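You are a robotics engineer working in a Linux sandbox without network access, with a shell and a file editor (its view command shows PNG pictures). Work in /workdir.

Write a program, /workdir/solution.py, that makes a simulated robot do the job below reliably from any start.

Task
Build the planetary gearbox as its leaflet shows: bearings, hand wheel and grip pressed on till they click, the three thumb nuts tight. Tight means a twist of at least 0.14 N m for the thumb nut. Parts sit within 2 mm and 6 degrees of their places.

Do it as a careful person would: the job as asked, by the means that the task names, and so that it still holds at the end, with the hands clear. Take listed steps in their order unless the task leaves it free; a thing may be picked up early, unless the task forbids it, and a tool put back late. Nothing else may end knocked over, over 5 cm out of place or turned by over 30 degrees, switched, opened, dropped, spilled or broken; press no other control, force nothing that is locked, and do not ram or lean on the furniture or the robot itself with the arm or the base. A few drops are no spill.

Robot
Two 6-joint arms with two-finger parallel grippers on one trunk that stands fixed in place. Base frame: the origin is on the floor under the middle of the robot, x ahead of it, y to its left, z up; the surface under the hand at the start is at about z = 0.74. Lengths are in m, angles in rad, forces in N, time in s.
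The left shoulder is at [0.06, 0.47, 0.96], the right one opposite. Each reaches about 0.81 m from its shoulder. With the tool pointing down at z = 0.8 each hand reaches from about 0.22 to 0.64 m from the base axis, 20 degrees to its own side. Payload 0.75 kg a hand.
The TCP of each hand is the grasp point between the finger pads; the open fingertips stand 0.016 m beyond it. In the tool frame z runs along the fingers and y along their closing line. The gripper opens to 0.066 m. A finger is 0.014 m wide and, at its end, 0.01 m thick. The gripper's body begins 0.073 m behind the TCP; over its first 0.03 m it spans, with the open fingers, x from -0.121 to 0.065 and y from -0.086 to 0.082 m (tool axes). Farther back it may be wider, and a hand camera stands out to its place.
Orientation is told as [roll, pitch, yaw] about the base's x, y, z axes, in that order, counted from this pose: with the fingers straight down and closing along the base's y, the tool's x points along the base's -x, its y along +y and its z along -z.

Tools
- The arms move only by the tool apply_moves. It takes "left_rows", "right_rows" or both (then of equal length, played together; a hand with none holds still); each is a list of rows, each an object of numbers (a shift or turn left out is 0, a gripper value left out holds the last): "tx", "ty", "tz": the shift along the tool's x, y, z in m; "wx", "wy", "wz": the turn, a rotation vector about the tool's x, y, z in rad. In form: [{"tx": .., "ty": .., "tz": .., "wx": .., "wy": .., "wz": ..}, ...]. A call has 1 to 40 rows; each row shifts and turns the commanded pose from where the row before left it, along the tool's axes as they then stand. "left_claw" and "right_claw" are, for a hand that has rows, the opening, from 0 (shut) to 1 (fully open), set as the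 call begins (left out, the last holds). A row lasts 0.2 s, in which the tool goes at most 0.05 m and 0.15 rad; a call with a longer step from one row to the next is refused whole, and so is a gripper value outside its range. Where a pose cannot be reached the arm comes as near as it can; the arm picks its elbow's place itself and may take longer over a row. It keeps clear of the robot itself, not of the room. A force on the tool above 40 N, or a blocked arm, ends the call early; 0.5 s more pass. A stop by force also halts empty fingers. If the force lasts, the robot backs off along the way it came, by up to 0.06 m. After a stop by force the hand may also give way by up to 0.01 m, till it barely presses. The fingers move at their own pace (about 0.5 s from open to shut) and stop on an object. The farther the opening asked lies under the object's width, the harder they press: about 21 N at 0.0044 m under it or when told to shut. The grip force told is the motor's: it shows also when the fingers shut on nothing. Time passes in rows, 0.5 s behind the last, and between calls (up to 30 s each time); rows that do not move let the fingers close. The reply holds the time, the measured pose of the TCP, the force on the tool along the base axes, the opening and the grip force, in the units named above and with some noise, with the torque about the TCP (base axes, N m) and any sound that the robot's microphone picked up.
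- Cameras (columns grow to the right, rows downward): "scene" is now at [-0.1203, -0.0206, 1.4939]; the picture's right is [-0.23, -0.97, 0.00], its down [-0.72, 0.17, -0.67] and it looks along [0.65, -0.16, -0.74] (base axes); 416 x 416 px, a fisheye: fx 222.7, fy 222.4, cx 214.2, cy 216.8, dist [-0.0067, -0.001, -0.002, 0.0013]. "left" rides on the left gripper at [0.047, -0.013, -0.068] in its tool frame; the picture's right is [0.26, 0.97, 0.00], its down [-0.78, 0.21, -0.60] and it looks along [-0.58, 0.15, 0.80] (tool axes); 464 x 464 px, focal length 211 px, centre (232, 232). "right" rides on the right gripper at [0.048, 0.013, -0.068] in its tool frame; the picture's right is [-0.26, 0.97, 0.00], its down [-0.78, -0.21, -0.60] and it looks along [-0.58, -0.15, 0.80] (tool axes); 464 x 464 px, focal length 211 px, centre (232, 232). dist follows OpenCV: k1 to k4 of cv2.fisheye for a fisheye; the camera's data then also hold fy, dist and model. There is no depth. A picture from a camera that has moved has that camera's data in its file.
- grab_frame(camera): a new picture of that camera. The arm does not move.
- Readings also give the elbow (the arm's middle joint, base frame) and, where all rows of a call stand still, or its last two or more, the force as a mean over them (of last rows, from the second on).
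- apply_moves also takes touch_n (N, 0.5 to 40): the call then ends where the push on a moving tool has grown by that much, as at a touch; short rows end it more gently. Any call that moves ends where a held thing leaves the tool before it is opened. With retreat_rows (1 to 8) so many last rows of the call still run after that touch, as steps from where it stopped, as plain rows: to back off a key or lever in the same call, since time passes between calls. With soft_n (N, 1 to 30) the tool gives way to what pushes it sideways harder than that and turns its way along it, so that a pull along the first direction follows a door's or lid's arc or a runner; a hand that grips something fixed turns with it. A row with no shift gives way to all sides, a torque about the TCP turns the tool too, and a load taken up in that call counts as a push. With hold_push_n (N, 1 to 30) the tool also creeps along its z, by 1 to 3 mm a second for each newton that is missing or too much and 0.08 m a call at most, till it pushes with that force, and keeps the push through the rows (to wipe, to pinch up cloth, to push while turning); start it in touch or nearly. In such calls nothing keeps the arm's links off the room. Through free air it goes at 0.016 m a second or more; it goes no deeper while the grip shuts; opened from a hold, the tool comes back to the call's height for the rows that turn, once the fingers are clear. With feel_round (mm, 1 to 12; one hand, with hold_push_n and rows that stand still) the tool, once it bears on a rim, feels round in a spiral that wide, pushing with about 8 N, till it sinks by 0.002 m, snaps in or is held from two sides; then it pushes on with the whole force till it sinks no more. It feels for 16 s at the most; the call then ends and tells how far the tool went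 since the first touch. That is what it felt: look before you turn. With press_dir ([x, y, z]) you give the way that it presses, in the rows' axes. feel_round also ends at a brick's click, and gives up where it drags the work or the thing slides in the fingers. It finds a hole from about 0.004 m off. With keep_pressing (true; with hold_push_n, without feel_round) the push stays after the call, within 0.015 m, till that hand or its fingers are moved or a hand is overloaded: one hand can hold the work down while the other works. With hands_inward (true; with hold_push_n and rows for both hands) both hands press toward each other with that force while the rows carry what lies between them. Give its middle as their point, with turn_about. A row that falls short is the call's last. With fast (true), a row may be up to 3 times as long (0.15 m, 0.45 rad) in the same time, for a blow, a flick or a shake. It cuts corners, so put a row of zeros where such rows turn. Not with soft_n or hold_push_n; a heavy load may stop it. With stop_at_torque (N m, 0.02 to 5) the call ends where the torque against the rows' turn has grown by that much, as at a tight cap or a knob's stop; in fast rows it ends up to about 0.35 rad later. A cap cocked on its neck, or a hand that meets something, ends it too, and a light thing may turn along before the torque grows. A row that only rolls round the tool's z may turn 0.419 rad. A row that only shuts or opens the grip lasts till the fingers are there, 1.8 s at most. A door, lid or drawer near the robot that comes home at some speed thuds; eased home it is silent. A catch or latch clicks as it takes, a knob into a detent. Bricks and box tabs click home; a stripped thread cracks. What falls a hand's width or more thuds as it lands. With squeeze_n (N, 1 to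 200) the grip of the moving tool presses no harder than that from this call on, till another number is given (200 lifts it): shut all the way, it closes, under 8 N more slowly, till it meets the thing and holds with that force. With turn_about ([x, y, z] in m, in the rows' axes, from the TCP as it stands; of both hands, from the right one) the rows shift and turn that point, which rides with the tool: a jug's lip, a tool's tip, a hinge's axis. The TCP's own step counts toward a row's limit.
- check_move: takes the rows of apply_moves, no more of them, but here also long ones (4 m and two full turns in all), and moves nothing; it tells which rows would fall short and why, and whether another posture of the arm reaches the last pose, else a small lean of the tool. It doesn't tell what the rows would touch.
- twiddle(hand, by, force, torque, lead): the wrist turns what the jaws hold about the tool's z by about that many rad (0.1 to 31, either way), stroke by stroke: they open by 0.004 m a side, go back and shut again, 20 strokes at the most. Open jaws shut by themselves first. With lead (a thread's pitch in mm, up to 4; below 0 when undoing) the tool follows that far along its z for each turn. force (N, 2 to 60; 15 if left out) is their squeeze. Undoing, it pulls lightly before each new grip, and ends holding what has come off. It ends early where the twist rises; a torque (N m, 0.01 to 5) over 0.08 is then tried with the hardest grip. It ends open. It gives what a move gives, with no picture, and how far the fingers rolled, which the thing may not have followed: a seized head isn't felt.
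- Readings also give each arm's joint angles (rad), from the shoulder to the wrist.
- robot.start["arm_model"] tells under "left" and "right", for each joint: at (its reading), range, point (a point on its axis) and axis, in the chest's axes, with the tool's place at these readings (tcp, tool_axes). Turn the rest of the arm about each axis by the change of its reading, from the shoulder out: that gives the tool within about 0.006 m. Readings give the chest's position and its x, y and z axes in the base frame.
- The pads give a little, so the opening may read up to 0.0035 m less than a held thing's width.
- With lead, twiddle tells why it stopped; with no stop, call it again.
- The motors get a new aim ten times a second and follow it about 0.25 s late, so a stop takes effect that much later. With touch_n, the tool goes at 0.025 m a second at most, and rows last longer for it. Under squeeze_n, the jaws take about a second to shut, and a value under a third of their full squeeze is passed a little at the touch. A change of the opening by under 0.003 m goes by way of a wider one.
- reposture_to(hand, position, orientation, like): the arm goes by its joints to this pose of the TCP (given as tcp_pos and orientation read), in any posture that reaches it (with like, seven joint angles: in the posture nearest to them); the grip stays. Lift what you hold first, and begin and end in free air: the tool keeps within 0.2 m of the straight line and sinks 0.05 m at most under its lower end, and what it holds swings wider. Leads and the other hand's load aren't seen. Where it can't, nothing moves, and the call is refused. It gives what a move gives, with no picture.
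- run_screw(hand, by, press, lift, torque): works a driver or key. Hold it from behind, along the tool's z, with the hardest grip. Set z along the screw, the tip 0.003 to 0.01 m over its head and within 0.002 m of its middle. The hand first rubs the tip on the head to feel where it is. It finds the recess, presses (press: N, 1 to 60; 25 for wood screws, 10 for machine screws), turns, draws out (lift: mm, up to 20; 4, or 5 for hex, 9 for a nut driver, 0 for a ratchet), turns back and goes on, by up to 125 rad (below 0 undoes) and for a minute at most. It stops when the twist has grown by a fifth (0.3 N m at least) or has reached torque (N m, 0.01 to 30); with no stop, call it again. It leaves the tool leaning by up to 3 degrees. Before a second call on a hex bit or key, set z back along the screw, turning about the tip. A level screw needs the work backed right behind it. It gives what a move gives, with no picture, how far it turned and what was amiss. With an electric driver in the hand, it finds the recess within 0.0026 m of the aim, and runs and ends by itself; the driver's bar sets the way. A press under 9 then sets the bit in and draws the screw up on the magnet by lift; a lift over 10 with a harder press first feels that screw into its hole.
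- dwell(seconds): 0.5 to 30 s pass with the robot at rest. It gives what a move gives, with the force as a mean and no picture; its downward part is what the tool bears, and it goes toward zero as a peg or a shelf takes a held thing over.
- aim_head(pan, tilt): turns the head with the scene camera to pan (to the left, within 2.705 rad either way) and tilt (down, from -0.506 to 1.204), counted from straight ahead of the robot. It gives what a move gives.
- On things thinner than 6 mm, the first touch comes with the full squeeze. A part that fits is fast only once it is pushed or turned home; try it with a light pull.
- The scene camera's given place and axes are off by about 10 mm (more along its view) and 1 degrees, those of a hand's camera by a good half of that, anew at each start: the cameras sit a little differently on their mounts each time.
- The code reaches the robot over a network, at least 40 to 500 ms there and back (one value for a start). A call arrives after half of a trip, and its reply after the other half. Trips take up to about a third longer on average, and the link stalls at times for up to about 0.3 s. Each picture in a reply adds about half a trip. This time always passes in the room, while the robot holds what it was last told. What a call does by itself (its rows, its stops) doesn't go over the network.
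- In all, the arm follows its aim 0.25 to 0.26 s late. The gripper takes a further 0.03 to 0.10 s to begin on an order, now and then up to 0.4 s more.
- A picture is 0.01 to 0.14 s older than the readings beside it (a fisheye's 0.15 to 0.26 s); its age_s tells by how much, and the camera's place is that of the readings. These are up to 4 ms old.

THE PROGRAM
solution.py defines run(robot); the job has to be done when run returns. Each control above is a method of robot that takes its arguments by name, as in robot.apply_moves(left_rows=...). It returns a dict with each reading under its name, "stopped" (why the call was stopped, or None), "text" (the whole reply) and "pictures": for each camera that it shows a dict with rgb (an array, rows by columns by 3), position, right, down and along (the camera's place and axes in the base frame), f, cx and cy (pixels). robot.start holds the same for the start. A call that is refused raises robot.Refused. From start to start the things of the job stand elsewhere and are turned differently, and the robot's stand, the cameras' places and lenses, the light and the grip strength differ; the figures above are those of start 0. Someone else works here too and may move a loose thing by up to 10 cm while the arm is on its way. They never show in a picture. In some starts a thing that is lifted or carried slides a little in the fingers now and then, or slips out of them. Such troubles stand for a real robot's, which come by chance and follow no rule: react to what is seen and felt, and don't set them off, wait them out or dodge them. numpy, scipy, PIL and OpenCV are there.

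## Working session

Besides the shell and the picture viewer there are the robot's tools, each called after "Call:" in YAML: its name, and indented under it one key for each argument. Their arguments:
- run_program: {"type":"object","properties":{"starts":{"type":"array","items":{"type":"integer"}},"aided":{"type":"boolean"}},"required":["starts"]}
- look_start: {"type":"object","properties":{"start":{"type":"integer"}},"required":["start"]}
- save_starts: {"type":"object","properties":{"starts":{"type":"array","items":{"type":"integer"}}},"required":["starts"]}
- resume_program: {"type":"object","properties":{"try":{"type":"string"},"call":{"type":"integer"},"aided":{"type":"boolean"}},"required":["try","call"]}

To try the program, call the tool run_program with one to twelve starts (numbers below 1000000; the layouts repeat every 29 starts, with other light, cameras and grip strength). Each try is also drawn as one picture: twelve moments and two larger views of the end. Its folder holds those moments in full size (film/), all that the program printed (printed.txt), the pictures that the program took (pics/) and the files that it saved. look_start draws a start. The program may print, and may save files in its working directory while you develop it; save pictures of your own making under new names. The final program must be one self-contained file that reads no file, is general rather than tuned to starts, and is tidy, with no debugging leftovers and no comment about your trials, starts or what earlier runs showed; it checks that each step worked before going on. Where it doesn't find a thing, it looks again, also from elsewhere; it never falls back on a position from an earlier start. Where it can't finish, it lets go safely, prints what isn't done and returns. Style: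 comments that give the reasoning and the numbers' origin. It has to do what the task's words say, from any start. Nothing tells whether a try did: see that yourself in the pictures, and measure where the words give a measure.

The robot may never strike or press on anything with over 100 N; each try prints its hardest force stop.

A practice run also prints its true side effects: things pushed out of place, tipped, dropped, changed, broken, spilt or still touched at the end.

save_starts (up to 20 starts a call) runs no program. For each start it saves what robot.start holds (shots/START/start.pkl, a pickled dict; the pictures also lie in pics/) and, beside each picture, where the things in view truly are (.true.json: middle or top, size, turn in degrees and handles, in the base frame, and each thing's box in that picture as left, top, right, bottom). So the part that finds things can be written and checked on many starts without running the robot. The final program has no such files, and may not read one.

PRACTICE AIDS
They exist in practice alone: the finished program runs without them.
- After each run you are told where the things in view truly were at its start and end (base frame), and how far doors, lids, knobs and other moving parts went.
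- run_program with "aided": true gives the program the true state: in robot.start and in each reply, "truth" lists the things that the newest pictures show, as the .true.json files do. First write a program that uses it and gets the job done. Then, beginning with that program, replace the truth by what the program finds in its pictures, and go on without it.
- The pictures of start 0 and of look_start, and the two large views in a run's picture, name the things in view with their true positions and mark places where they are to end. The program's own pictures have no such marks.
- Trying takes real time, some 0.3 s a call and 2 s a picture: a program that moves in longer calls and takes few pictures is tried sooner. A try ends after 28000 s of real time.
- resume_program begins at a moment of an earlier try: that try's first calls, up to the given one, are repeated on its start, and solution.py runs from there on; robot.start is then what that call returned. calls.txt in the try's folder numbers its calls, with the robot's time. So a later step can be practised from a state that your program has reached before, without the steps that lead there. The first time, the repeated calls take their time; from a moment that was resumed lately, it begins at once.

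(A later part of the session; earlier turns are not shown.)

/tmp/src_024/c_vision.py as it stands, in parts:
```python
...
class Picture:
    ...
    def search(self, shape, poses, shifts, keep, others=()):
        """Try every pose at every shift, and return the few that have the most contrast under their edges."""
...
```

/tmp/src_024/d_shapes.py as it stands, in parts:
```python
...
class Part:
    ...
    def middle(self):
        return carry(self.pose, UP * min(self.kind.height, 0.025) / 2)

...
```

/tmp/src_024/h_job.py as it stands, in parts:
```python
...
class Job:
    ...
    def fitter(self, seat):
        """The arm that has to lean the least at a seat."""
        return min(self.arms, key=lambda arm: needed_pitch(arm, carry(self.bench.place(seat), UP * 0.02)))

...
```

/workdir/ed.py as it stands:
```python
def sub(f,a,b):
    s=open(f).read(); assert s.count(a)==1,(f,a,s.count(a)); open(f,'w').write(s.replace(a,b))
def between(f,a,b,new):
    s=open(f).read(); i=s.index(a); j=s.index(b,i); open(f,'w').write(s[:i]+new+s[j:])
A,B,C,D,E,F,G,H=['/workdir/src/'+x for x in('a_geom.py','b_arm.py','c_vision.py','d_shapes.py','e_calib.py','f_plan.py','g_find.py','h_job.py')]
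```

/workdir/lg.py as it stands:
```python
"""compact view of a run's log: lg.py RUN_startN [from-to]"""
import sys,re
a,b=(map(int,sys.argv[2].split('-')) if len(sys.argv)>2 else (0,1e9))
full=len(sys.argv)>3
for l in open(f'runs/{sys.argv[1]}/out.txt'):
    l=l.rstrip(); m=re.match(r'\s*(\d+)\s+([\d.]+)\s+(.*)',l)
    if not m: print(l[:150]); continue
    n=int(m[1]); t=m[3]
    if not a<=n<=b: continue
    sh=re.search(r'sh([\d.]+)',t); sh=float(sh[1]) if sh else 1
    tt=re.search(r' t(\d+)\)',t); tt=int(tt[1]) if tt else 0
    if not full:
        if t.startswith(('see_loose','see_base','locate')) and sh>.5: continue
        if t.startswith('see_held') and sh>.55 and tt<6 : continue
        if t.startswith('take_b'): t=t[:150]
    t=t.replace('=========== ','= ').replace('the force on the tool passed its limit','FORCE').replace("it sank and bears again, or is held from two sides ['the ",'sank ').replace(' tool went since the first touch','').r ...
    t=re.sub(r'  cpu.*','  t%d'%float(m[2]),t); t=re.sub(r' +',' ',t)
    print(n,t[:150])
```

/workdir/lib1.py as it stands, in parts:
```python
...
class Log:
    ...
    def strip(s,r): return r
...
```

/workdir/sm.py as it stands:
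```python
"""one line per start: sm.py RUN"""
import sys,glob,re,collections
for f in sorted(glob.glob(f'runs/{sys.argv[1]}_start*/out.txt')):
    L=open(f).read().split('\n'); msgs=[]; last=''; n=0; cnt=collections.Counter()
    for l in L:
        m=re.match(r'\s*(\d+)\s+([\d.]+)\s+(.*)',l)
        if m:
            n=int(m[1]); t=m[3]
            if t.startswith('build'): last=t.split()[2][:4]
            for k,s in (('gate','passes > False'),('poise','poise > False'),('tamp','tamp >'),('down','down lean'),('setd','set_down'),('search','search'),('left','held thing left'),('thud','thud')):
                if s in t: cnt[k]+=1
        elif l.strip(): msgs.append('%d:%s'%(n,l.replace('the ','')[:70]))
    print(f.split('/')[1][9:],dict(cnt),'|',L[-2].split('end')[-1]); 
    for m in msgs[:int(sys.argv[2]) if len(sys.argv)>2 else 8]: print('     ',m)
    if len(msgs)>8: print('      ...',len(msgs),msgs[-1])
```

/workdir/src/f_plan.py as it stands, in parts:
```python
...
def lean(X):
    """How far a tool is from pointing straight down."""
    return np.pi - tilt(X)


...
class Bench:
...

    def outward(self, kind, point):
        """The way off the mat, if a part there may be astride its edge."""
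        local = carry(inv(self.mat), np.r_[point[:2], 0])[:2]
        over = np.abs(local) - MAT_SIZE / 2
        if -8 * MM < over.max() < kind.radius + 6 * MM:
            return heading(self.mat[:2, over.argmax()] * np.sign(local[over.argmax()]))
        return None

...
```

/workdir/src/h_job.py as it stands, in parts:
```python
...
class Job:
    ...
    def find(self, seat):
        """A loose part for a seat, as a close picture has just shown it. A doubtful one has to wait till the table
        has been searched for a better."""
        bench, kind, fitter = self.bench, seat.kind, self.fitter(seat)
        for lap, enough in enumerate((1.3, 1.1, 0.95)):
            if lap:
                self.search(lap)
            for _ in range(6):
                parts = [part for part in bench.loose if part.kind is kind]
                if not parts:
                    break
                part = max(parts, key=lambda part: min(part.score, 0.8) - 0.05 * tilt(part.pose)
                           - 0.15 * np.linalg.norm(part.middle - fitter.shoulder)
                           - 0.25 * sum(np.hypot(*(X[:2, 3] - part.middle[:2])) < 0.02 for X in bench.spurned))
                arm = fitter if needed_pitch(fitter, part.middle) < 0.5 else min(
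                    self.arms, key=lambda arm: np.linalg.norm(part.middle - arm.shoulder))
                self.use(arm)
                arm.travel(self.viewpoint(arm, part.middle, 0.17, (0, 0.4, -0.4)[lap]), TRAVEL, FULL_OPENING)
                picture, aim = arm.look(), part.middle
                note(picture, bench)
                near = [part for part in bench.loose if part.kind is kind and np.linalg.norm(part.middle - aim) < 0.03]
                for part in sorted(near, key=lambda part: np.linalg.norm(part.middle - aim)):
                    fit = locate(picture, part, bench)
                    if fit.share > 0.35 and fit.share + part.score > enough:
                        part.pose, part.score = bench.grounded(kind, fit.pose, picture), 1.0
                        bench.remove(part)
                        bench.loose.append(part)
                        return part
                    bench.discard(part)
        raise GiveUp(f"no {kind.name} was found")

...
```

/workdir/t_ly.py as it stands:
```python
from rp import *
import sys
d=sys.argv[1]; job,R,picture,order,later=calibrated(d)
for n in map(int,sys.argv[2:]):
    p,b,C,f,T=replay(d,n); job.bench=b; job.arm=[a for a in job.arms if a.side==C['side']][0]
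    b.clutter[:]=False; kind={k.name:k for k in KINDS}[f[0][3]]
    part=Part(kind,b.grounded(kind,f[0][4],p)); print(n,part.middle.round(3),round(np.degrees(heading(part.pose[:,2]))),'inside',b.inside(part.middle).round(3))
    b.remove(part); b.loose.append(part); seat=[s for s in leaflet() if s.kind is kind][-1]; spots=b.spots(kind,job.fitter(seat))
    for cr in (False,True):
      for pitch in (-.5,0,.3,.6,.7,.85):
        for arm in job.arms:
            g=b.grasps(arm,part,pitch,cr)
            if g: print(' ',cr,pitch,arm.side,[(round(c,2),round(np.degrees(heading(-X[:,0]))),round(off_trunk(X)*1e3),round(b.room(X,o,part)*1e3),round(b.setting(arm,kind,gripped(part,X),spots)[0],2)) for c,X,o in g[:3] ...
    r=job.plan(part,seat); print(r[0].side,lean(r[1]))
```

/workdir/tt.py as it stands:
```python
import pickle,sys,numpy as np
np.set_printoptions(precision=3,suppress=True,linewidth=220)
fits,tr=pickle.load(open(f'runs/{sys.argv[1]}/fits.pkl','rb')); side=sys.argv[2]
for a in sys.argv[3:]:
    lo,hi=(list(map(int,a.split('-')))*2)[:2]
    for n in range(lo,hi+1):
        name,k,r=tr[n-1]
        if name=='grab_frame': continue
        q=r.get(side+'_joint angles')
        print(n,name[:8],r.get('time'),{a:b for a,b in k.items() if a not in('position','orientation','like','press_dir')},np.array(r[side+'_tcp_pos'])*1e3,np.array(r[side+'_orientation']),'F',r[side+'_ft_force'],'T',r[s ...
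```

```bash
cd /workdir; python3 t_ly.py 024_start33 1228 1247 2>&1 | cut -c1-200
```

```text
1228 [0.32 0.04 0.75] 0 inside -0.014
  False -0.5 left [(np.float64(6.39), 180, -29, 15, np.float64(1.7)), (np.float64(6.4), 170, -27, 11, np.float64(1.7)), (np.float64(6.66), -170, -27, 19, np.float64(1.7))]
  False -0.5 right [(np.float64(5.5), 170, -27, 11, np.float64(1.9)), (np.float64(5.52), 180, -29, 15, np.float64(1.9)), (np.float64(5.77), -170, -27, 19, np.float64(1.9))]
  False 0 left [(np.float64(0.45), 0, 79, -1, np.float64(2.68)), (np.float64(1.42), 180, 23, 11, np.float64(2.68)), (np.float64(1.45), 170, 24, 7, np.float64(2.68))]
  False 0 right [(np.float64(0.16), 180, 23, 11, np.float64(2.91)), (np.float64(0.5), 170, 24, 7, np.float64(2.91)), (np.float64(0.52), -170, 24, 11, np.float64(2.91))]
  False 0.3 left [(np.float64(0.52), 0, 56, 12, np.float64(3.04)), (np.float64(0.86), -10, 56, 8, np.float64(3.04)), (np.float64(0.87), 10, 56, 16, np.float64(3.04))]
  False 0.3 right [(np.float64(0.51), 0, 56, 12, np.float64(3.26)), (np.float64(0.85), 10, 56, 16, np.float64(3.26)), (np.float64(0.87), -10, 56, 8, np.float64(3.26))]
  False 0.6 left [(np.float64(0.49), 0, 34, 11, np.float64(3.38)), (np.float64(0.95), 10, 34, 15, np.float64(3.38)), (np.float64(0.97), -10, 34, 8, np.float64(3.38))]
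  False 0.6 right [(np.float64(0.46), 0, 34, 11, np.float64(3.61)), (np.float64(0.93), -10, 34, 8, np.float64(3.61)), (np.float64(0.93), 10, 34, 15, np.float64(3.61))]
  False 0.7 left [(np.float64(1.27), 0, 27, 12, np.float64(1.61)), (np.float64(1.53), 10, 28, 16, np.float64(1.61)), (np.float64(1.64), -10, 28, 8, np.float64(1.61))]
  False 0.7 right [(np.float64(0.53), 0, 27, 12, np.float64(1.81)), (np.float64(0.91), -10, 28, 8, np.float64(1.81)), (np.float64(0.92), 10, 28, 16, np.float64(1.81))]
  False 0.85 left [(np.float64(2.36), 0, 18, 12, np.float64(1.16)), (np.float64(2.55), 10, 19, 14, np.float64(1.16)), (np.float64(2.7), -10, 19, 8, np.float64(1.16))]
  False 0.85 right [(np.float64(0.92), 0, 18, 12, np.float64(1.36)), (np.float64(1.08), 10, 19, 14, np.float64(1.36)), (np.float64(1.27), -10, 19, 8, np.float64(1.36))]
  True -0.5 left [(np.float64(5.18), 150, -8, 6, np.float64(1.7)), (np.float64(5.46), 150, -11, 9, np.float64(1.7)), (np.float64(5.91), 160, -20, 9, np.float64(1.7))]
  True -0.5 right [(np.float64(5.07), 160, -20, 9, np.float64(1.9)), (np.float64(5.11), -150, -8, 20, np.float64(1.9)), (np.float64(5.17), 160, -16, 6, np.float64(1.9))]
  True 0 left [(np.float64(0.45), 0, 79, -1, np.float64(2.68)), (np.float64(0.48), 0, 75, 2, np.float64(2.68)), (np.float64(1.0), -10, 75, -1, np.float64(2.68))]
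  True 0 right [(np.float64(0.16), 180, 23, 11, np.float64(2.91)), (np.float64(0.37), 180, 26, 9, np.float64(2.91)), (np.float64(0.5), 170, 24, 9, np.float64(2.91))]
  True 0.3 left [(np.float64(0.26), 0, 56, 13, np.float64(3.04)), (np.float64(0.46), 0, 52, 16, np.float64(3.04)), (np.float64(0.72), 0, 60, 9, np.float64(3.04))]
  True 0.3 right [(np.float64(0.25), 0, 56, 13, np.float64(3.26)), (np.float64(0.45), 0, 52, 16, np.float64(3.26)), (np.float64(0.71), 0, 60, 9, np.float64(3.25))]
  True 0.6 left [(np.float64(0.49), 0, 34, 12, np.float64(3.38)), (np.float64(0.68), 0, 37, 9, np.float64(3.38)), (np.float64(0.83), 10, 34, 15, np.float64(3.38))]
  True 0.6 right [(np.float64(0.46), 0, 34, 12, np.float64(3.61)), (np.float64(0.66), 0, 37, 9, np.float64(3.61)), (np.float64(0.66), 0, 30, 15, np.float64(3.61))]
  True 0.7 left [(np.float64(1.16), 0, 30, 9, np.float64(1.61)), (np.float64(1.27), 0, 27, 12, np.float64(1.61)), (np.float64(1.43), 10, 31, 13, np.float64(1.61))]
  True 0.7 right [(np.float64(0.53), 0, 27, 12, np.float64(1.81)), (np.float64(0.73), 0, 30, 9, np.float64(1.81)), (np.float64(0.73), 0, 24, 15, np.float64(1.81))]
  True 0.85 left [(np.float64(2.3), 0, 21, 10, np.float64(1.16)), (np.float64(2.36), 0, 18, 13, np.float64(1.16)), (np.float64(2.49), 10, 22, 13, np.float64(1.16))]
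  True 0.85 right [(np.float64(0.85), 0, 21, 10, np.float64(1.36)), (np.float64(0.92), 0, 18, 13, np.float64(1.36)), (np.float64(1.08), 10, 19, 14, np.float64(1.36))]
right 0.8000000000000003
1247 [0.32 0.04 0.75] 179 inside -0.014
  False -0.5 left [(np.float64(6.39), 179, -31, 16, np.float64(1.71)), (np.float64(6.55), 169, -28, 12, np.float64(1.71)), (np.float64(6.73), -171, -30, 20, np.float64(1.71))]
  False -0.5 right [(np.float64(5.64), 169, -28, 12, np.float64(1.9)), (np.float64(5.72), 179, -31, 16, np.float64(1.9)), (np.float64(6.02), -171, -30, 20, np.float64(1.9))]
  False 0 left [(np.float64(0.31), -1, 77, 2, np.float64(2.68)), (np.float64(1.56), 179, 21, 11, np.float64(2.69)), (np.float64(1.56), 169, 23, 9, np.float64(2.69))]
  False 0 right [(np.float64(0.18), 179, 21, 11, np.float64(2.91)), (np.float64(0.38), -1, 77, 2, np.float64(2.87)), (np.float64(0.5), 169, 23, 9, np.float64(2.91))]
  False 0.3 left [(np.float64(0.26), -1, 53, 14, np.float64(3.04)), (np.float64(0.86), -11, 54, 10, np.float64(3.04)), (np.float64(0.88), 9, 54, 17, np.float64(3.04))]
  False 0.3 right [(np.float64(0.25), -1, 53, 14, np.float64(3.26)), (np.float64(0.86), 9, 54, 17, np.float64(3.26)), (np.float64(0.88), -11, 54, 10, np.float64(3.26))]
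  False 0.6 left [(np.float64(0.71), -1, 31, 13, np.float64(3.38)), (np.float64(0.97), 9, 32, 17, np.float64(3.38)), (np.float64(1.03), -11, 32, 9, np.float64(3.38))]
  False 0.6 right [(np.float64(0.46), -1, 31, 13, np.float64(3.61)), (np.float64(0.8), -11, 32, 9, np.float64(3.61)), (np.float64(0.81), 9, 32, 17, np.float64(3.61))]
  False 0.7 left [(np.float64(1.5), -1, 25, 13, np.float64(1.61)), (np.float64(1.73), 9, 25, 17, np.float64(1.61)), (np.float64(1.81), -11, 26, 10, np.float64(1.61))]
  False 0.7 right [(np.float64(0.53), -1, 25, 13, np.float64(1.81)), (np.float64(0.87), -11, 26, 10, np.float64(1.81)), (np.float64(0.88), 9, 25, 17, np.float64(1.81))]
  False 0.85 left [(np.float64(2.59), -1, 16, 14, np.float64(1.16)), (np.float64(2.8), 9, 17, 14, np.float64(1.16)), (np.float64(2.91), -11, 17, 10, np.float64(1.16))]
  False 0.85 right [(np.float64(1.14), -1, 16, 14, np.float64(1.36)), (np.float64(1.33), 9, 17, 14, np.float64(1.36)), (np.float64(1.48), -11, 17, 10, np.float64(1.36))]
  True -0.5 left [(np.float64(5.14), 149, -6, 6, np.float64(1.71)), (np.float64(5.23), 149, -9, 8, np.float64(1.71)), (np.float64(5.5), 149, -12, 11, np.float64(1.71))]
  True -0.5 right [(np.float64(5.05), 159, -18, 8, np.float64(1.9)), (np.float64(5.17), 159, -21, 11, np.float64(1.9)), (np.float64(5.24), -151, -12, 20, np.float64(1.9))]
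  True 0 left [(np.float64(0.31), -1, 77, 2, np.float64(2.68)), (np.float64(0.43), -1, 73, 3, np.float64(2.69)), (np.float64(0.59), -1, 81, 0, np.float64(2.68))]
  True 0 right [(np.float64(0.18), 179, 21, 11, np.float64(2.91)), (np.float64(0.37), 179, 24, 10, np.float64(2.91)), (np.float64(0.38), -1, 77, 2, np.float64(2.87))]
  True 0.3 left [(np.float64(0.26), -1, 53, 14, np.float64(3.04)), (np.float64(0.46), -1, 50, 18, np.float64(3.04)), (np.float64(0.61), 9, 54, 18, np.float64(3.04))]
  True 0.3 right [(np.float64(0.25), -1, 53, 14, np.float64(3.26)), (np.float64(0.45), -1, 50, 18, np.float64(3.26)), (np.float64(0.59), 9, 54, 18, np.float64(3.26))]
  True 0.6 left [(np.float64(0.68), -1, 35, 11, np.float64(3.38)), (np.float64(0.71), -1, 31, 14, np.float64(3.38)), (np.float64(0.97), 9, 32, 17, np.float64(3.38))]
  True 0.6 right [(np.float64(0.46), -1, 31, 14, np.float64(3.61)), (np.float64(0.66), -1, 35, 11, np.float64(3.61)), (np.float64(0.66), -1, 28, 17, np.float64(3.61))]
  True 0.7 left [(np.float64(1.39), -1, 28, 11, np.float64(1.61)), (np.float64(1.5), -1, 25, 14, np.float64(1.61)), (np.float64(1.63), 9, 28, 14, np.float64(1.61))]
  True 0.7 right [(np.float64(0.53), -1, 25, 14, np.float64(1.81)), (np.float64(0.73), -1, 28, 11, np.float64(1.81)), (np.float64(0.73), -1, 22, 17, np.float64(1.81))]
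  True 0.85 left [(np.float64(2.53), -1, 19, 12, np.float64(1.16)), (np.float64(2.59), -1, 16, 14, np.float64(1.16)), (np.float64(2.71), 29, 23, 14, np.float64(1.17))]
  True 0.85 right [(np.float64(1.08), -1, 19, 12, np.float64(1.36)), (np.float64(1.14), -1, 16, 14, np.float64(1.36)), (np.float64(1.27), 9, 19, 14, np.float64(1.36))]
right 0.8000000000000003
```

```bash
cd /workdir; PYTHONPATH=. python3 - <<'E'
from ed import *
sub(H,"""            for _ in range(6):
                parts = [part for part in bench.loose if part.kind is kind]""","""            for _ in range(8):
                parts = [part for part in bench.loose if part.kind is kind]""")
sub(H,"""                           - 0.15 * np.linalg.norm(part.middle - fitter.shoulder)
                           - 0.25 * sum(np.hypot(*(X[:2, 3] - part.middle[:2])) < 0.02 for X in bench.spurned))
""","""                           - 0.15 * np.linalg.norm(part.middle - fitter.shoulder) - bench.doubt(part) / 2)
""")
sub(H,"fit.share + part.score > enough:","fit.share + part.score > enough + bench.doubt(part) * (lap < 2):")
sub(F,"""    def outward(self, kind, point):""","""    def doubt(self, part):
        \"\"\"How much each grasp that has failed at its place, up to three, takes off a part's score.\"\"\"
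        return 0.1 * min(3, sum(np.hypot(*(X[:2, 3] - part.middle[:2])) < 0.02 for X in self.spurned))

    def outward(self, kind, point):""")
E
python3 sm.py 024 | cut -c1-260
```

```text
30 {'tamp': 6, 'gate': 2, 'down': 3, 'setd': 1} |  cpu 111 wall 2851
      302:right arm was stopped: stopped in row 10 (right hand): force on tool p
32 {'gate': 7, 'tamp': 4, 'down': 3, 'search': 6, 'setd': 1} |  cpu 187 wall 3616
      516:spacer is no longer where it was
      1259:fingers did not get down beside spacer
      1266:no hand can get at this spacer
33 {'setd': 5, 'gate': 8, 'tamp': 4, 'down': 3, 'search': 3} |  cpu 210 wall 3055
      1240:fingers did not get down beside spacer
      1256:fingers did not get down beside spacer
      1457:Stopped: no spacer was found. Not fitted: spacer, hand wheel, grip
34 {'search': 2} |  cpu 58 wall 391
      126:Stopped: no sun gear was found. Not fitted: sun gear, planet gear, pla
35 {'gate': 3, 'setd': 3, 'tamp': 5, 'down': 3} |  cpu 135 wall 2834
      463:spacer is no longer where it was
38 {'setd': 3, 'gate': 1, 'tamp': 5, 'down': 3, 'search': 1} |  cpu 151 wall 3095
      148:planet gear is no longer where it was
      940:thumb nut is no longer where it was
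39 {'setd': 2, 'tamp': 6, 'gate': 1, 'down': 3, 'search': 1} |  cpu 135 wall 2741
43 {'setd': 8, 'tamp': 4, 'left': 1, 'search': 2, 'gate': 5, 'down': 3} |  cpu 185 wall 3799
      485:left arm was stopped: stopped in row 12 (left hand): held thing left t
      564:ring gear is no longer where it was
44 {'search': 25} |  cpu 536 wall 2717
      140:no hand can get at this sun gear
      265:no hand can get at this sun gear
      332:no hand can get at this sun gear
      457:no hand can get at this sun gear
      578:no hand can get at this sun gear
      713:no hand can get at this sun gear
      834:no hand can get at this sun gear
      901:no hand can get at this sun gear
      ... 15 1635:Stopped: sun gear could not be fitted. Not fitted: sun gear, planet ge
46 {'gate': 8, 'setd': 10, 'tamp': 5, 'down': 3, 'left': 2, 'search': 2} |  cpu 197 wall 3342
      208:planet gear could not be lined up
      1024:left arm was stopped: stopped in row 8 (left hand): held thing left to
      1103:left arm was stopped: stopped in row 7 (left hand): held thing left to
48 {'setd': 2, 'tamp': 5, 'gate': 4, 'down': 3} |  cpu 158 wall 2732
66 {'setd': 2, 'gate': 1, 'tamp': 4, 'down': 3, 'search': 1} |  cpu 123 wall 2703
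```

```bash
cd /workdir; sed -n 1,32p runs/024_start44/out.txt | cut -c1-190; echo; sed -n 1,14p runs/022_start15/out.txt | cut -c1-190
```

```text
  69   89.6  take_bearings > base [392.  203.2] -0, 28 loose: sun :46 plan:88,87,83 ball:97,92,78,60,57,57,53 ring:87 spac:93,84,82,79,60,57,57 carr:93 thum:99,95,93 hand:96 grip:63,57,47,46
  69   89.6  drawing > [0. 0. 0.] 
  69   89.6  draw_base > [392.  203.2] -0 
  69   89.6  build =========== sun gear  cpu 30 rss 194 wall 209
  76  127.5   locate > [ 676.5 -100.4  764.8] t106 sh0.45 sc0.47 T(-) 
  76  127.5   search 
 140  213.2   locate > [ 653.4 -102.9  763.3] t106 sh1.00 sc0.37 T(-) 
no hand can get at this sun gear
 140  213.2   recover 
 143  217.6   search 
 200  282.1   search 
 265  378.6   locate > [ 657.1 -101.5  760.8] t106 sh0.95 sc0.46 T(-) 
no hand can get at this sun gear
 265  378.6   recover 
 268  383.8    ! stopped (right hand): the force on the tool passed its limit at 40 N (the readings are fro ['stopped (right hand): the force on the tool passed its limit at 40 N (the readin
 268  383.8   search 
 332  467.7   locate > [653.4 -97.6 763.4] t106 sh1.00 sc0.38 T(-) 
no hand can get at this sun gear
 332  467.7   recover 
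 335  472.4   search 
 392  534.3   search 
 457  624.2   locate > [ 655.8 -104.   761.2] t106 sh1.00 sc0.44 T(-) 
no hand can get at this sun gear
 457  624.2   recover 
 460  628.8   search 
 517  693.2   search 
 578  781.6   locate > [657.  -99.2 762.5] t106 sh1.00 sc0.45 T(-) 
no hand can get at this sun gear
 578  781.6   recover 
 581  786.7    ! stopped (right hand): the force on the tool passed its limit at 40 N (the readings are fro ['stopped (right hand): the force on the tool passed its limit at 40 N (the readin
 592  804.0   locate > [660.8   3.6 762.7] t106 sh0.81 sc0.35 T(-) 
 592  804.0   search 

  69   96.6  take_bearings > base [389.6 203.3] -0, 29 loose: sun :62,43 plan:88,88,80 ball:86,84,60,58,52,47,45 ring:89 spac:92,91,77,76,59,59,49 carr:93 thum:96,89,82 hand:96 grip:58,51,42
  69   96.6  build =========== sun gear  cpu 21 rss 195 wall 164
  73  121.3   locate > [292.1 537.2 751.3] t0 sh0.98 sc0.67 T(287,538 f0 y-102 t0) 
  73  121.3   plan > left lean0.00 z65.3 
  77  126.1   see_loose > [291.9 537.3 752.1] t0 sh0.80 
  80  131.9   see_loose > [292.2 537.3 751. ] t0 sh0.86 
  82  135.0   see_loose > [292.2 537.4 750.8] t0 sh0.91 
  86  139.7   see_held > [ 2.7 -0.2 61.7] t0.5 f37.8 sh0.86 w6.3 T(289,538 f37 y-102 t0) 
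  90  145.4   see_held > [ 2.8 -0.1 61.6] t0.6 f49.6 sh0.86 T(381,206 r4 f47 y-152 t0) 
  94  154.1   see_held > [ 2.8 -0.1 61.5] t0.1 f28.8 sh0.89 T(385,206 r1 f26 y-152 t0) 
  94  154.1   line_up > [ 0.1  0.3 16.1] lean0.00 q2 1.74 
  96  156.4   see_held > [ 2.9 -0.1 61.6] t0.4 f13.9 sh0.92 T(385,205 r0 f12 y-152 t0) 
  96  156.4   passes > True gate8 [-0.1 -0.2  1.6] F+2.1 
 103  166.1   sight > [-0.1  0.7  1.2] t0.7 y-0 sh0.93 T(385,205 r0 f12 y-152 t0) 
```

```bash
cd /workdir; python3 lg.py 024_start46 95-330 | cut -c1-150 | head -120
```

```text
106 line_up [-1. 0. 16.8] lean0.01 q2 0.95
108 passes True gate8 [-0.2 0.3 2.2] F+1.0
115 sight [-0.1 0.1 1.3] t0.4 y35 sh0.98 T(428,56 r0 f12 y-11 t0)
115 build = planet gear t176
122 plan right lean0.50 z22.1 cpu3.1
141 line_up [-0.1 -0.7 57. ] lean0.47 q2 0.76
143 passes True gate49 [ 0.4 -0.6 43.4] F+1.3
145 see_held [ 3. 0.1 18.6] t0.3 f19.5 sh0.41 T(459,77 r37 f20 y12 t1)
145 passes True gate14 [1. 0.2 7.7] F+0.1
147 see_held [ 3. 0.1 18.6] t0.3 f14.1 sh0.39 T(459,77 r37 f15 y12 t1)
147 passes True gate8 [1.1 0.2 2.5] F-0.2
154 sight [ 0.4 -1. 1.9] t1.6 y34 sh0.85 T(460,76 r38 f12 y14 t0)
154 build = planet gear t233
158 plan right lean0.40 z19.8 cpu3.9
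175 line_up [ 0.4 -0.1 58.2] lean0.44 q2 0.65
177 passes True gate49 [-1.1 -0.5 40.7] F-1.9
179 ! ['right hand out of reach, approached as far as the arm can: row 12 (row 12: joint 2 at its end (1 is at the shoulder); short by 0.0 m and 0.052
180 passes False gate14 [-0.5 -1.7 23.7] F-5.4
181 ! ['right hand out of reach, approached as far as the arm can: row 4 (row 4: the arm is stretched; short by 0.008 m and 0.0 rad)']
the planet gear could not be lined up
208 recover
210 set_down
224 plan left lean0.10 z19.5
246 line_up [-0.5 -0.1 56.7] lean0.07 q2 1.34
248 passes True gate49 [-0.7 0.6 43. ] F+0.1
250 passes True gate14 [0. 0.9 8.4] F+1.0
252 passes True gate8 [-0.2 1.2 2.3] F+1.4
259 sight [-0.3 1.3 1.1] t1.7 y33 sh0.89 T(395,76 r38 f12 y131 t0)
259 build = planet gear t405
266 plan right lean0.20 z20.9
288 line_up [-0.5 -0.7 57.1] lean0.17 q2 0.76
290 passes True gate49 [ 0.3 -1.1 41.1] F+0.6
292 passes True gate14 [ 0.9 -0.7 10.2] F+0.6
294 passes True gate8 [ 0.4 -1. 0.5] F-0.1
300 sight [ 0.2 -1. 0.6] t2.2 y33 sh0.86 T(430,19 r39 f12 y33 t0)
300 build = ball bearing t462
307 plan right lean0.50 z26.1 cpu3.6
329 line_up [ 0.4 0.1 49.3] lean0.48 q2 0.72
330 passes False gate41 [ 0.9 0.6 39.1] F+5.7
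the left arm was stopped: stopped in row 8 (left hand): the held thing left the tool; the commanded pose is now the measured one
the left arm was stopped: stopped in row 7 (left hand): the held thing left the tool; the commanded pose is now the measured one
```

```bash
cd /workdir; cat > t_g.py <<'E'
"""first-try success of the gates against the elbow's bend: t_g.py 022 024"""
import sys,re,glob,collections
rows=[]
for r in sys.argv[1:]:
    for f in sorted(glob.glob(f'runs/{r}_start*/out.txt')):
        kind=None; cur=None
        for l in open(f):
            m=re.search(r'build =+ (.*?)  cpu',l)
            if m: kind=m[1]; cur=None
            m=re.search(r'line_up > .* lean(\S+) q2 (\S+)',l)
            if m: cur=[f.split('/')[1],kind,float(m[1]),float(m[2]),True,l.split()[0],'']; rows.append(cur)
            if 'passes > False' in l and cur: cur[4]=False; cur[6]=l.split('False')[1].strip()
for k in sorted({r[1] for r in rows}):
    o=''
    for lo,hi in((0,.8),(.8,.95),(.95,1.2),(1.2,3)):
        s=[r for r in rows if r[1]==k and lo<=r[3]<hi]; o+='  %2d/%2d'%(sum(not r[4] for r in s),len(s))
    print('%-13s'%k,o)
if len(sys.argv)==2:
  for r in rows:
    if not r[4]: print(r[0][4:],r[5],r[1],r[2],r[3],r[6])
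E
python3 t_g.py 022 024; python3 t_g.py 024 | tail -n +10
```

```text
ball bearing     6/30   6/25   4/18   9/35
carrier          0/ 0   0/ 1   0/ 3  15/31
grip             0/ 2   0/ 4   0/ 2   1/ 5
hand wheel       0/ 0   0/ 2   0/ 6   0/ 5
planet gear      2/20   5/18   2/12   3/29
ring gear        0/ 0   0/ 0   3/10   2/16
spacer           5/24   4/19   3/18   8/35
sun gear         2/ 4   1/ 3   0/ 7   5/16
thumb nut        0/ 7   0/ 3   0/15   0/28
start30 442 spacer 0.16 0.76 gate34 [ 0.2  0.2 31.7] F+6.7
start30 450 spacer 0.16 0.77 gate34 [ 0.8  0.3 32.4] F+6.8
start32 183 planet gear 0.26 0.97 gate14 [ 0.8  0.5 12.8] F+2.7
start32 229 planet gear 0.26 1.38 gate49 [ 1.4  0.6 47.5] F+5.0
start32 280 ball bearing 0.18 0.8 gate41 [ 0.5 -0.3 37.7] F+1.3
start32 453 ring gear 0.02 1.38 gate14 [ 0.7 -0.4 10.3] F+3.7
start32 461 ring gear 0.02 1.37 gate14 [-0.1 -1.  13.8] F+6.0
start32 625 carrier 0.28 1.61 gate18 [ 0.2  0.3 17.1] F+5.5
start32 633 carrier 0.28 1.6 gate18 [-0.1  0.1 17. ] F+8.4
start33 225 planet gear 0.05 1.43 gate49 [ 0.8 -0.2 48.3] F+6.3
start33 367 ball bearing 0.5 0.85 gate41 [ 1.1  0.6 40.3] F+4.9
start33 374 ball bearing 0.5 0.85 gate41 [ 0.5  0.9 38.8] F+5.3
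start33 435 ball bearing 0.28 0.87 gate41 [ 0.5 -0.3 39.2] F+6.1
start33 442 ball bearing 0.35 1.0 gate41 [ 0.5  0.4 39.3] F+3.7
start33 602 spacer 0.01 1.38 gate34 [ 0.2  0.5 35.5] F+9.0
start33 705 carrier 0.01 1.25 gate18 [ 0.9 -0.6 15.4] F+6.9
start33 713 carrier 0.01 1.25 gate18 [ 0.2 -0.2 15.9] F+4.2
start35 95 sun gear 0.28 0.91 gate8 [0.4 0.7 4.2] F+1.2
start35 333 ball bearing 0.39 0.98 gate41 [ 0.7  0.9 40. ] F+4.2
start35 659 carrier 0.38 1.92 gate18 [ 0.7 -0.4 16.6] F+8.5
start38 219 planet gear 0.27 0.82 gate14 [ 0.4  2.1 13.1] F+3.2
start39 445 ring gear 0.02 1.1 gate14 [ 1.1 -0.1 10.5] F+6.2
start43 723 spacer 0.39 1.98 gate34 [ 2.2 -0.  32.5] F+6.4
start43 772 spacer 0.5 0.5 gate34 [ 0.3  0.1 32.6] F+3.8
start43 778 spacer 0.5 0.48 gate34 [ 0.8  0.1 32.7] F+4.4
start43 826 carrier 0.04 1.56 gate18 [ 0.6 -0.4 16.8] F+5.0
start43 834 carrier 0.04 1.56 gate18 [ 0.6 -0.4 16.7] F+8.1
start46 175 planet gear 0.44 0.65 gate14 [-0.5 -1.7 23.7] F-5.4
start46 329 ball bearing 0.48 0.72 gate41 [ 0.9  0.6 39.1] F+5.7
start46 390 ball bearing 0.37 0.82 gate41 [ 1.2  0.2 40.1] F+7.9
start46 497 ring gear 0.03 1.09 gate14 [ 0.9  1.2 10.5] F+7.3
start46 632 spacer 0.31 0.81 gate34 [ 0.2  0.6 31.8] F+6.6
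start46 638 spacer 0.31 0.8 gate34 [ 1.   0.3 32.1] F+4.5
start46 647 spacer 0.31 0.82 gate34 [ 0.5  0.5 31.6] F+5.5
start46 657 spacer 0.31 0.81 gate34 [ 0.6  0.8 31.6] F+6.8
start48 358 ball bearing 0.0 1.39 gate41 [-0.1 -0.  40.4] F+7.9
start48 364 ball bearing 0.07 1.47 gate41 [ 0.4 -0.6 39.4] F+7.7
start48 644 carrier 0.4 1.76 gate18 [ 2.7 -0.5 20.2] F+6.1
start48 657 carrier 0.4 1.76 gate18 [ 0.9  0.7 15.1] F-0.3
start66 165 planet gear 0.19 0.89 gate8 [ 1.  -1.3 10.6] F+1.1
```

```bash
cd /workdir; awk '$1>=285 && $1<=330 || /arm was/' runs/024_start30/out.txt | cut -c1-200; python3 tt.py 024_start30 right 298-304 | cut -c1-220
```

```text
 285  464.7   see_held > [ 3.3 -0.  13.8] t0.2 f94.6 sh1.00 T(309,28 r39 f95 y-57 t1) 
 287  467.9   see_held > [ 3.4  0.  13.8] t0.2 f73.2 sh1.00 T(311,27 r37 f74 y-58 t1) 
 287  467.9   line_up > [-0.2 -0.4 53.8] lean0.02 q2 0.93 
 289  470.5   see_held > [ 3.4  0.  13.8] t0.5 f53.2 sh1.00 T(311,27 r37 f54 y-58 t1) 
 289  470.5   passes > True gate41 [ 0.1  0.  33.6] F-0.7 
 296  480.8   sight > [0.1 0.2 0.3] t0.4 y52 sh1.00 T(311,27 r37 f22 y-56 t0) 
 302  493.1   ! row 10 (right hand): the force on the tool passed its limit at 43 N (the readings are from []
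the right arm was stopped: stopped in row 10 (right hand): the force on the tool passed its limit at 43 N (the readings are from after the stop); the commanded pose is now the measured one
 302  493.1   recover 
 309  502.0   sight > [-0.2 -0.   0.2] t0.8 y52 sh1.00 T(311,27 r37 f22 y-56 t0) 
 319  521.4   !  ['heard: snap']
 322  526.0   tamp > 10 N felt -0.7 
 326  531.0   sight > [ 0.3 -0.1 -0.8] t0.6 y52 sh1.00 T(311,27 r37 f21 y-57 t0) 
 326  531.0  build =========== ball bearing  cpu 48 rss 195 wall 793
 330  536.5   locate > [ 409.7 -175.9  754.9] t0 sh1.00 sc0.94 T(410,-176 f7 y-90 t0) 
 330  536.5   plan > right lean0.00 z23.9 
298 repostur 485.9 {'hand': 'right'} [313.7  30.9 862.2] [-0.004 -0.016  0.319] F [-12.4, -26.0, -1.6] T [0.27, -0.12, 0.03] w 0.0661 [ 1.107  0.846  0.899 -0.014  1.388  0.789] 
299 apply_mo 487.5 {'right_claw': 0.3257575757575757} [313.2  31.1 851.7] [-0.003 -0.012  0.32 ] F [2.9, 6.7, 6.5] T [-0.42, 0.13, 0.0] w 0.0208 [ 1.107  0.86   0.909 -0.01   1.367  0.789] 
301 apply_mo 490.5 {} [309.2  37.8 823.1] [ 0.023 -0.026  0.323] F [-1.3, 7.6, 27.2] T [-0.93, 0.47, -0.17] w 0.0223 [ 1.115  0.883  0.962 -0.003  1.262  0.792] 
302 apply_mo 493.1 {} [310.5  39.1 823.5] [ 0.035 -0.031  0.322] F [1.6, 4.0, 0.2] T [0.19, -0.21, -0.01] w 0.0215 [1.112 0.881 0.965 0.003 1.248 0.787] stopped in row 10 (right hand)
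303 apply_mo 494.7 {'right_claw': 0.5606060606060606} [310.3  39.2 823.4] [ 0.037 -0.03   0.323] F [2.2, 4.0, 0.4] T [-0.15, -0.04, -0.02] w 0.0372 [1.112 0.881 0.965 0.005 1.248 0.787] 
304 apply_mo 496.2 {} [312.   40.2 866.6] [ 0.04  -0.035  0.323] F [-1.1, 0.3, -7.9] T [0.34, -0.25, 0.01] w 0.0372 [1.112 0.838 0.902 0.003 1.349 0.785] 
```

```bash
cd /workdir; for s in 30 32 35 38 39 43 46 48 66; do echo "== $s"; grep -E "twist|tamp >" runs/024_start$s/out.txt | cut -c1-130; done | head -90
```

```text
== 30
 263  434.8   tamp > 10 N felt 0.8 
 322  526.0   tamp > 10 N felt -0.7 
 370  598.8   tamp > 10 N felt 0.8 
 485  785.4   tamp > 5 N felt 1.9 
 572  917.5   tamp > 5 N felt -0.8 
 657 1060.4   tamp > 10 N felt -0.1 
 763 1240.8   twist > 0.35 [0.15, 0.19, 0.22, 0.17, 0.05, 0.08, 0.16, 0.31, 0.23, 0.35, 0.35] 
 871 1428.8   twist > 0.27 [0.18, 0.07, 0.1, 0.08, 0.04, 0.18, 0.11, 0.21, 0.26, 0.21, 0.24, 0.27, 0.25, 0.3] 
 994 1636.7   twist > 0.15 [0.08, 0.06, 0.1, 0.02, 0.04, 0.04, 0.1, 0.05, 0.1, 0.07, 0.16, 0.11, 0.15, 0.18] 
1011 1661.2   twist > 0.31 [0.07, 0.07, 0.12, 0.23, 0.24, 0.31, 0.36] 
== 32
 313  530.2   tamp > 10 N felt -1.8 
 370  624.6   tamp > 10 N felt 1.2 
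 426  712.0   tamp > 10 N felt -0.7 
 697 1129.8   tamp > 10 N felt -0.2 
 802 1301.3   twist > 0.22 [0.06, 0.09, 0.08, 0.07, 0.14, 0.09, 0.04, 0.16, 0.14, 0.19, 0.22, 0.26, 0.2, 0.22] 
 907 1481.2   twist > 0.36 [0.07, 0.02, 0.07, 0.19, 0.19, 0.2, 0.27, 0.36, 0.19, 0.36, 0.31] 
1074 1746.5   twist > 0.30 [0.19, 0.13, 0.23, 0.13, 0.12, 0.1, 0.17, 0.2, 0.24, 0.23, 0.31, 0.3] 
== 35
 302  451.9   tamp > 10 N felt -0.4 
 362  539.2   tamp > 10 N felt 1.6 
 414  614.3   tamp > 10 N felt -0.3 
 522  766.3   tamp > 5 N felt 0.5 
 733 1074.6   tamp > 10 N felt -0.3 
 834 1225.2   twist > 0.12 [-0.02, 0.12, 0.1, 0.15, 0.06, 0.04, 0.03, 0.09, 0.05, 0.08, 0.03, 0.09, -0.01, 0.09] 
 858 1253.0   twist > 0.33 [0.2, 0.17, 0.03, 0.13, 0.13, 0.12, 0.27, 0.23, 0.26, 0.25, 0.28, 0.33, 0.26, 0.35] 
 962 1419.6   twist > 0.11 [0.11, 0.09, 0.11, 0.1, 0.08, 0.05, 0.08, 0.13, 0.05, 0.06, 0.08, 0.05, 0.07, -0.04] 
 976 1438.4   twist > 0.29 [0.23, 0.28, 0.31, 0.29] 
1075 1586.0   twist > 0.16 [0.06, 0.07, 0.05, 0.1, 0.11, 0.16, 0.16, 0.14, 0.11, 0.11, 0.08, 0.08, 0.08, 0.11] 
1092 1607.0   twist > 0.29 [0.11, 0.22, 0.26, 0.3, 0.21, 0.29, 0.34] 
== 38
 338  558.5   tamp > 10 N felt -0.6 
 391  646.4   tamp > 10 N felt 2.3 
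 438  718.0   tamp > 10 N felt 0.9 
 620 1021.8   tamp > 5 N felt -0.4 
 705 1151.9   tamp > 10 N felt -0.4 
 835 1380.3   twist > 0.22 [0.07, 0.03, 0.06, 0.11, 0.11, 0.07, 0.12, 0.11, 0.2, 0.17, 0.14, 0.15, 0.24, 0.22] 
 932 1554.9   twist > 0.30 [0.17, 0.19, 0.22, 0.2, 0.2, 0.26, 0.3, 0.3] 
1041 1740.0   twist > 0.09 [0.1, 0.06, 0.09, 0.07, 0.09, 0.07, 0.06, 0.09, 0.06, 0.11, 0.05, 0.08, 0.05, 0.02] 
1062 1769.5   twist > 0.32 [0.15, 0.13, 0.14, 0.14, 0.2, 0.28, 0.24, 0.26, 0.28, 0.32, 0.36] 
== 39
 303  447.6   tamp > 10 N felt 18.4 
 320  471.4   tamp > 16 N felt -0.3 
 368  537.6   tamp > 10 N felt 0.4 
 418  604.6   tamp > 10 N felt -0.5 
 512  720.5   tamp > 5 N felt -0.0 
 679  949.2   tamp > 10 N felt -2.4 
 801 1144.6   twist > 0.30 [0.19, 0.28, 0.3, 0.31] 
 894 1291.9   twist > 0.31 [0.31, 0.36] 
1042 1503.6   twist > 0.30 [0.16, 0.25, 0.26, 0.3, 0.34] 
== 43
 340  604.1   tamp > 10 N felt -1.6 
 417  737.0   tamp > 10 N felt 2.8 
 465  819.6   tamp > 10 N felt -4.0 
 897 1532.2   tamp > 10 N felt -0.4 
1020 1766.0   twist > 0.11 [0.02, 0.08, 0.05, 0.06, 0.04, 0.13, 0.03, 0.05, 0.1, 0.04, 0.05, 0.1, 0.11, 0.12] 
1037 1792.2   twist > 0.38 [0.23, 0.23, 0.27, 0.32, 0.27, 0.38, 0.44] 
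1159 2028.0   twist > 0.14 [0.13, 0.07, 0.09, 0.14, 0.0, 0.14, -0.02, 0.11, 0.01, 0.07, 0.06, 0.03, 0.08, 0.02] 
1173 2050.8   twist > 0.31 [0.23, 0.26, 0.31, 0.33] 
1278 2241.6   twist > 0.13 [0.13, 0.09, 0.14, 0.08, 0.09, 0.09, 0.03, 0.12, 0.12, 0.11, 0.12, 0.01, 0.11, 0.11] 
1300 2273.4   twist > 0.28 [0.3, 0.25, 0.22, 0.2, 0.19, 0.17, 0.16, 0.22, 0.27, 0.27, 0.28, 0.31] 
== 46
 358  554.4   tamp > 10 N felt -1.0 
 421  647.1   tamp > 10 N felt 3.3 
 468  710.7   tamp > 10 N felt -0.1 
 602  903.3   tamp > 5 N felt -0.3 
 811 1222.8   tamp > 10 N felt -1.7 
 902 1362.0   twist > 0.34 [0.18, 0.18, 0.21, 0.24, 0.35, 0.23, 0.34, 0.28] 
1003 1516.3   twist > 0.32 [0.24, 0.2, 0.14, 0.21, 0.19, 0.32, 0.23, 0.33, 0.25, 0.3, 0.48] 
1295 1918.9   twist > 0.10 [0.09, 0.07, 0.05, 0.04, 0.06, 0.07, 0.1, 0.07, 0.1, 0.09, 0.08, 0.06, 0.07, 0.02] 
1314 1941.7   twist > 0.29 [0.28, 0.22, 0.13, 0.15, 0.15, 0.22, 0.25, 0.29, 0.3] 
== 48
 304  471.9   tamp > 10 N felt -1.8 
 393  613.5   tamp > 10 N felt 1.0 
 444  688.8   tamp > 10 N felt -1.6 
 566  859.0   tamp > 5 N felt 4.7 
 725 1119.6   tamp > 10 N felt -0.7 
 819 1266.2   twist > 0.30 [0.27, 0.32, 0.3] 
 915 1418.6   twist > 0.28 [0.11, 0.06, 0.13, 0.18, 0.16, 0.34, 0.15, 0.28, 0.26, 0.24, 0.19, 0.15, 0.26, 0.3] 
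1013 1574.1   twist > 0.24 [0.17, 0.19, 0.23, 0.24, 0.23, 0.27, 0.24, 0.22, 0.18, 0.15, 0.1, 0.08, 0.14, 0.24] 
== 66
 309  450.4   tamp > 10 N felt 1.3 
 358  517.8   tamp > 10 N felt 2.9 
 407  581.5   tamp > 10 N felt 0.0 
 654  932.8   tamp > 10 N felt 0.6 
 763 1097.2   twist > 0.23 [0.04, 0.06, 0.03, 0.07, 0.11, 0.12, 0.07, 0.05, 0.1, 0.08, 0.15, 0.17, 0.2, 0.2] 
 867 1263.0   twist > 0.33 [0.13, 0.05, 0.14, 0.02, 0.14, 0.22, 0.27, 0.27, 0.31, 0.24, 0.34, 0.33] 
1025 1484.8   twist > 0.27 [0.06, 0.05, 0.05, 0.13, 0.11, 0.19, 0.17, 0.19, 0.26, 0.23, 0.27, 0.27, 0.26, 0.23] 
```

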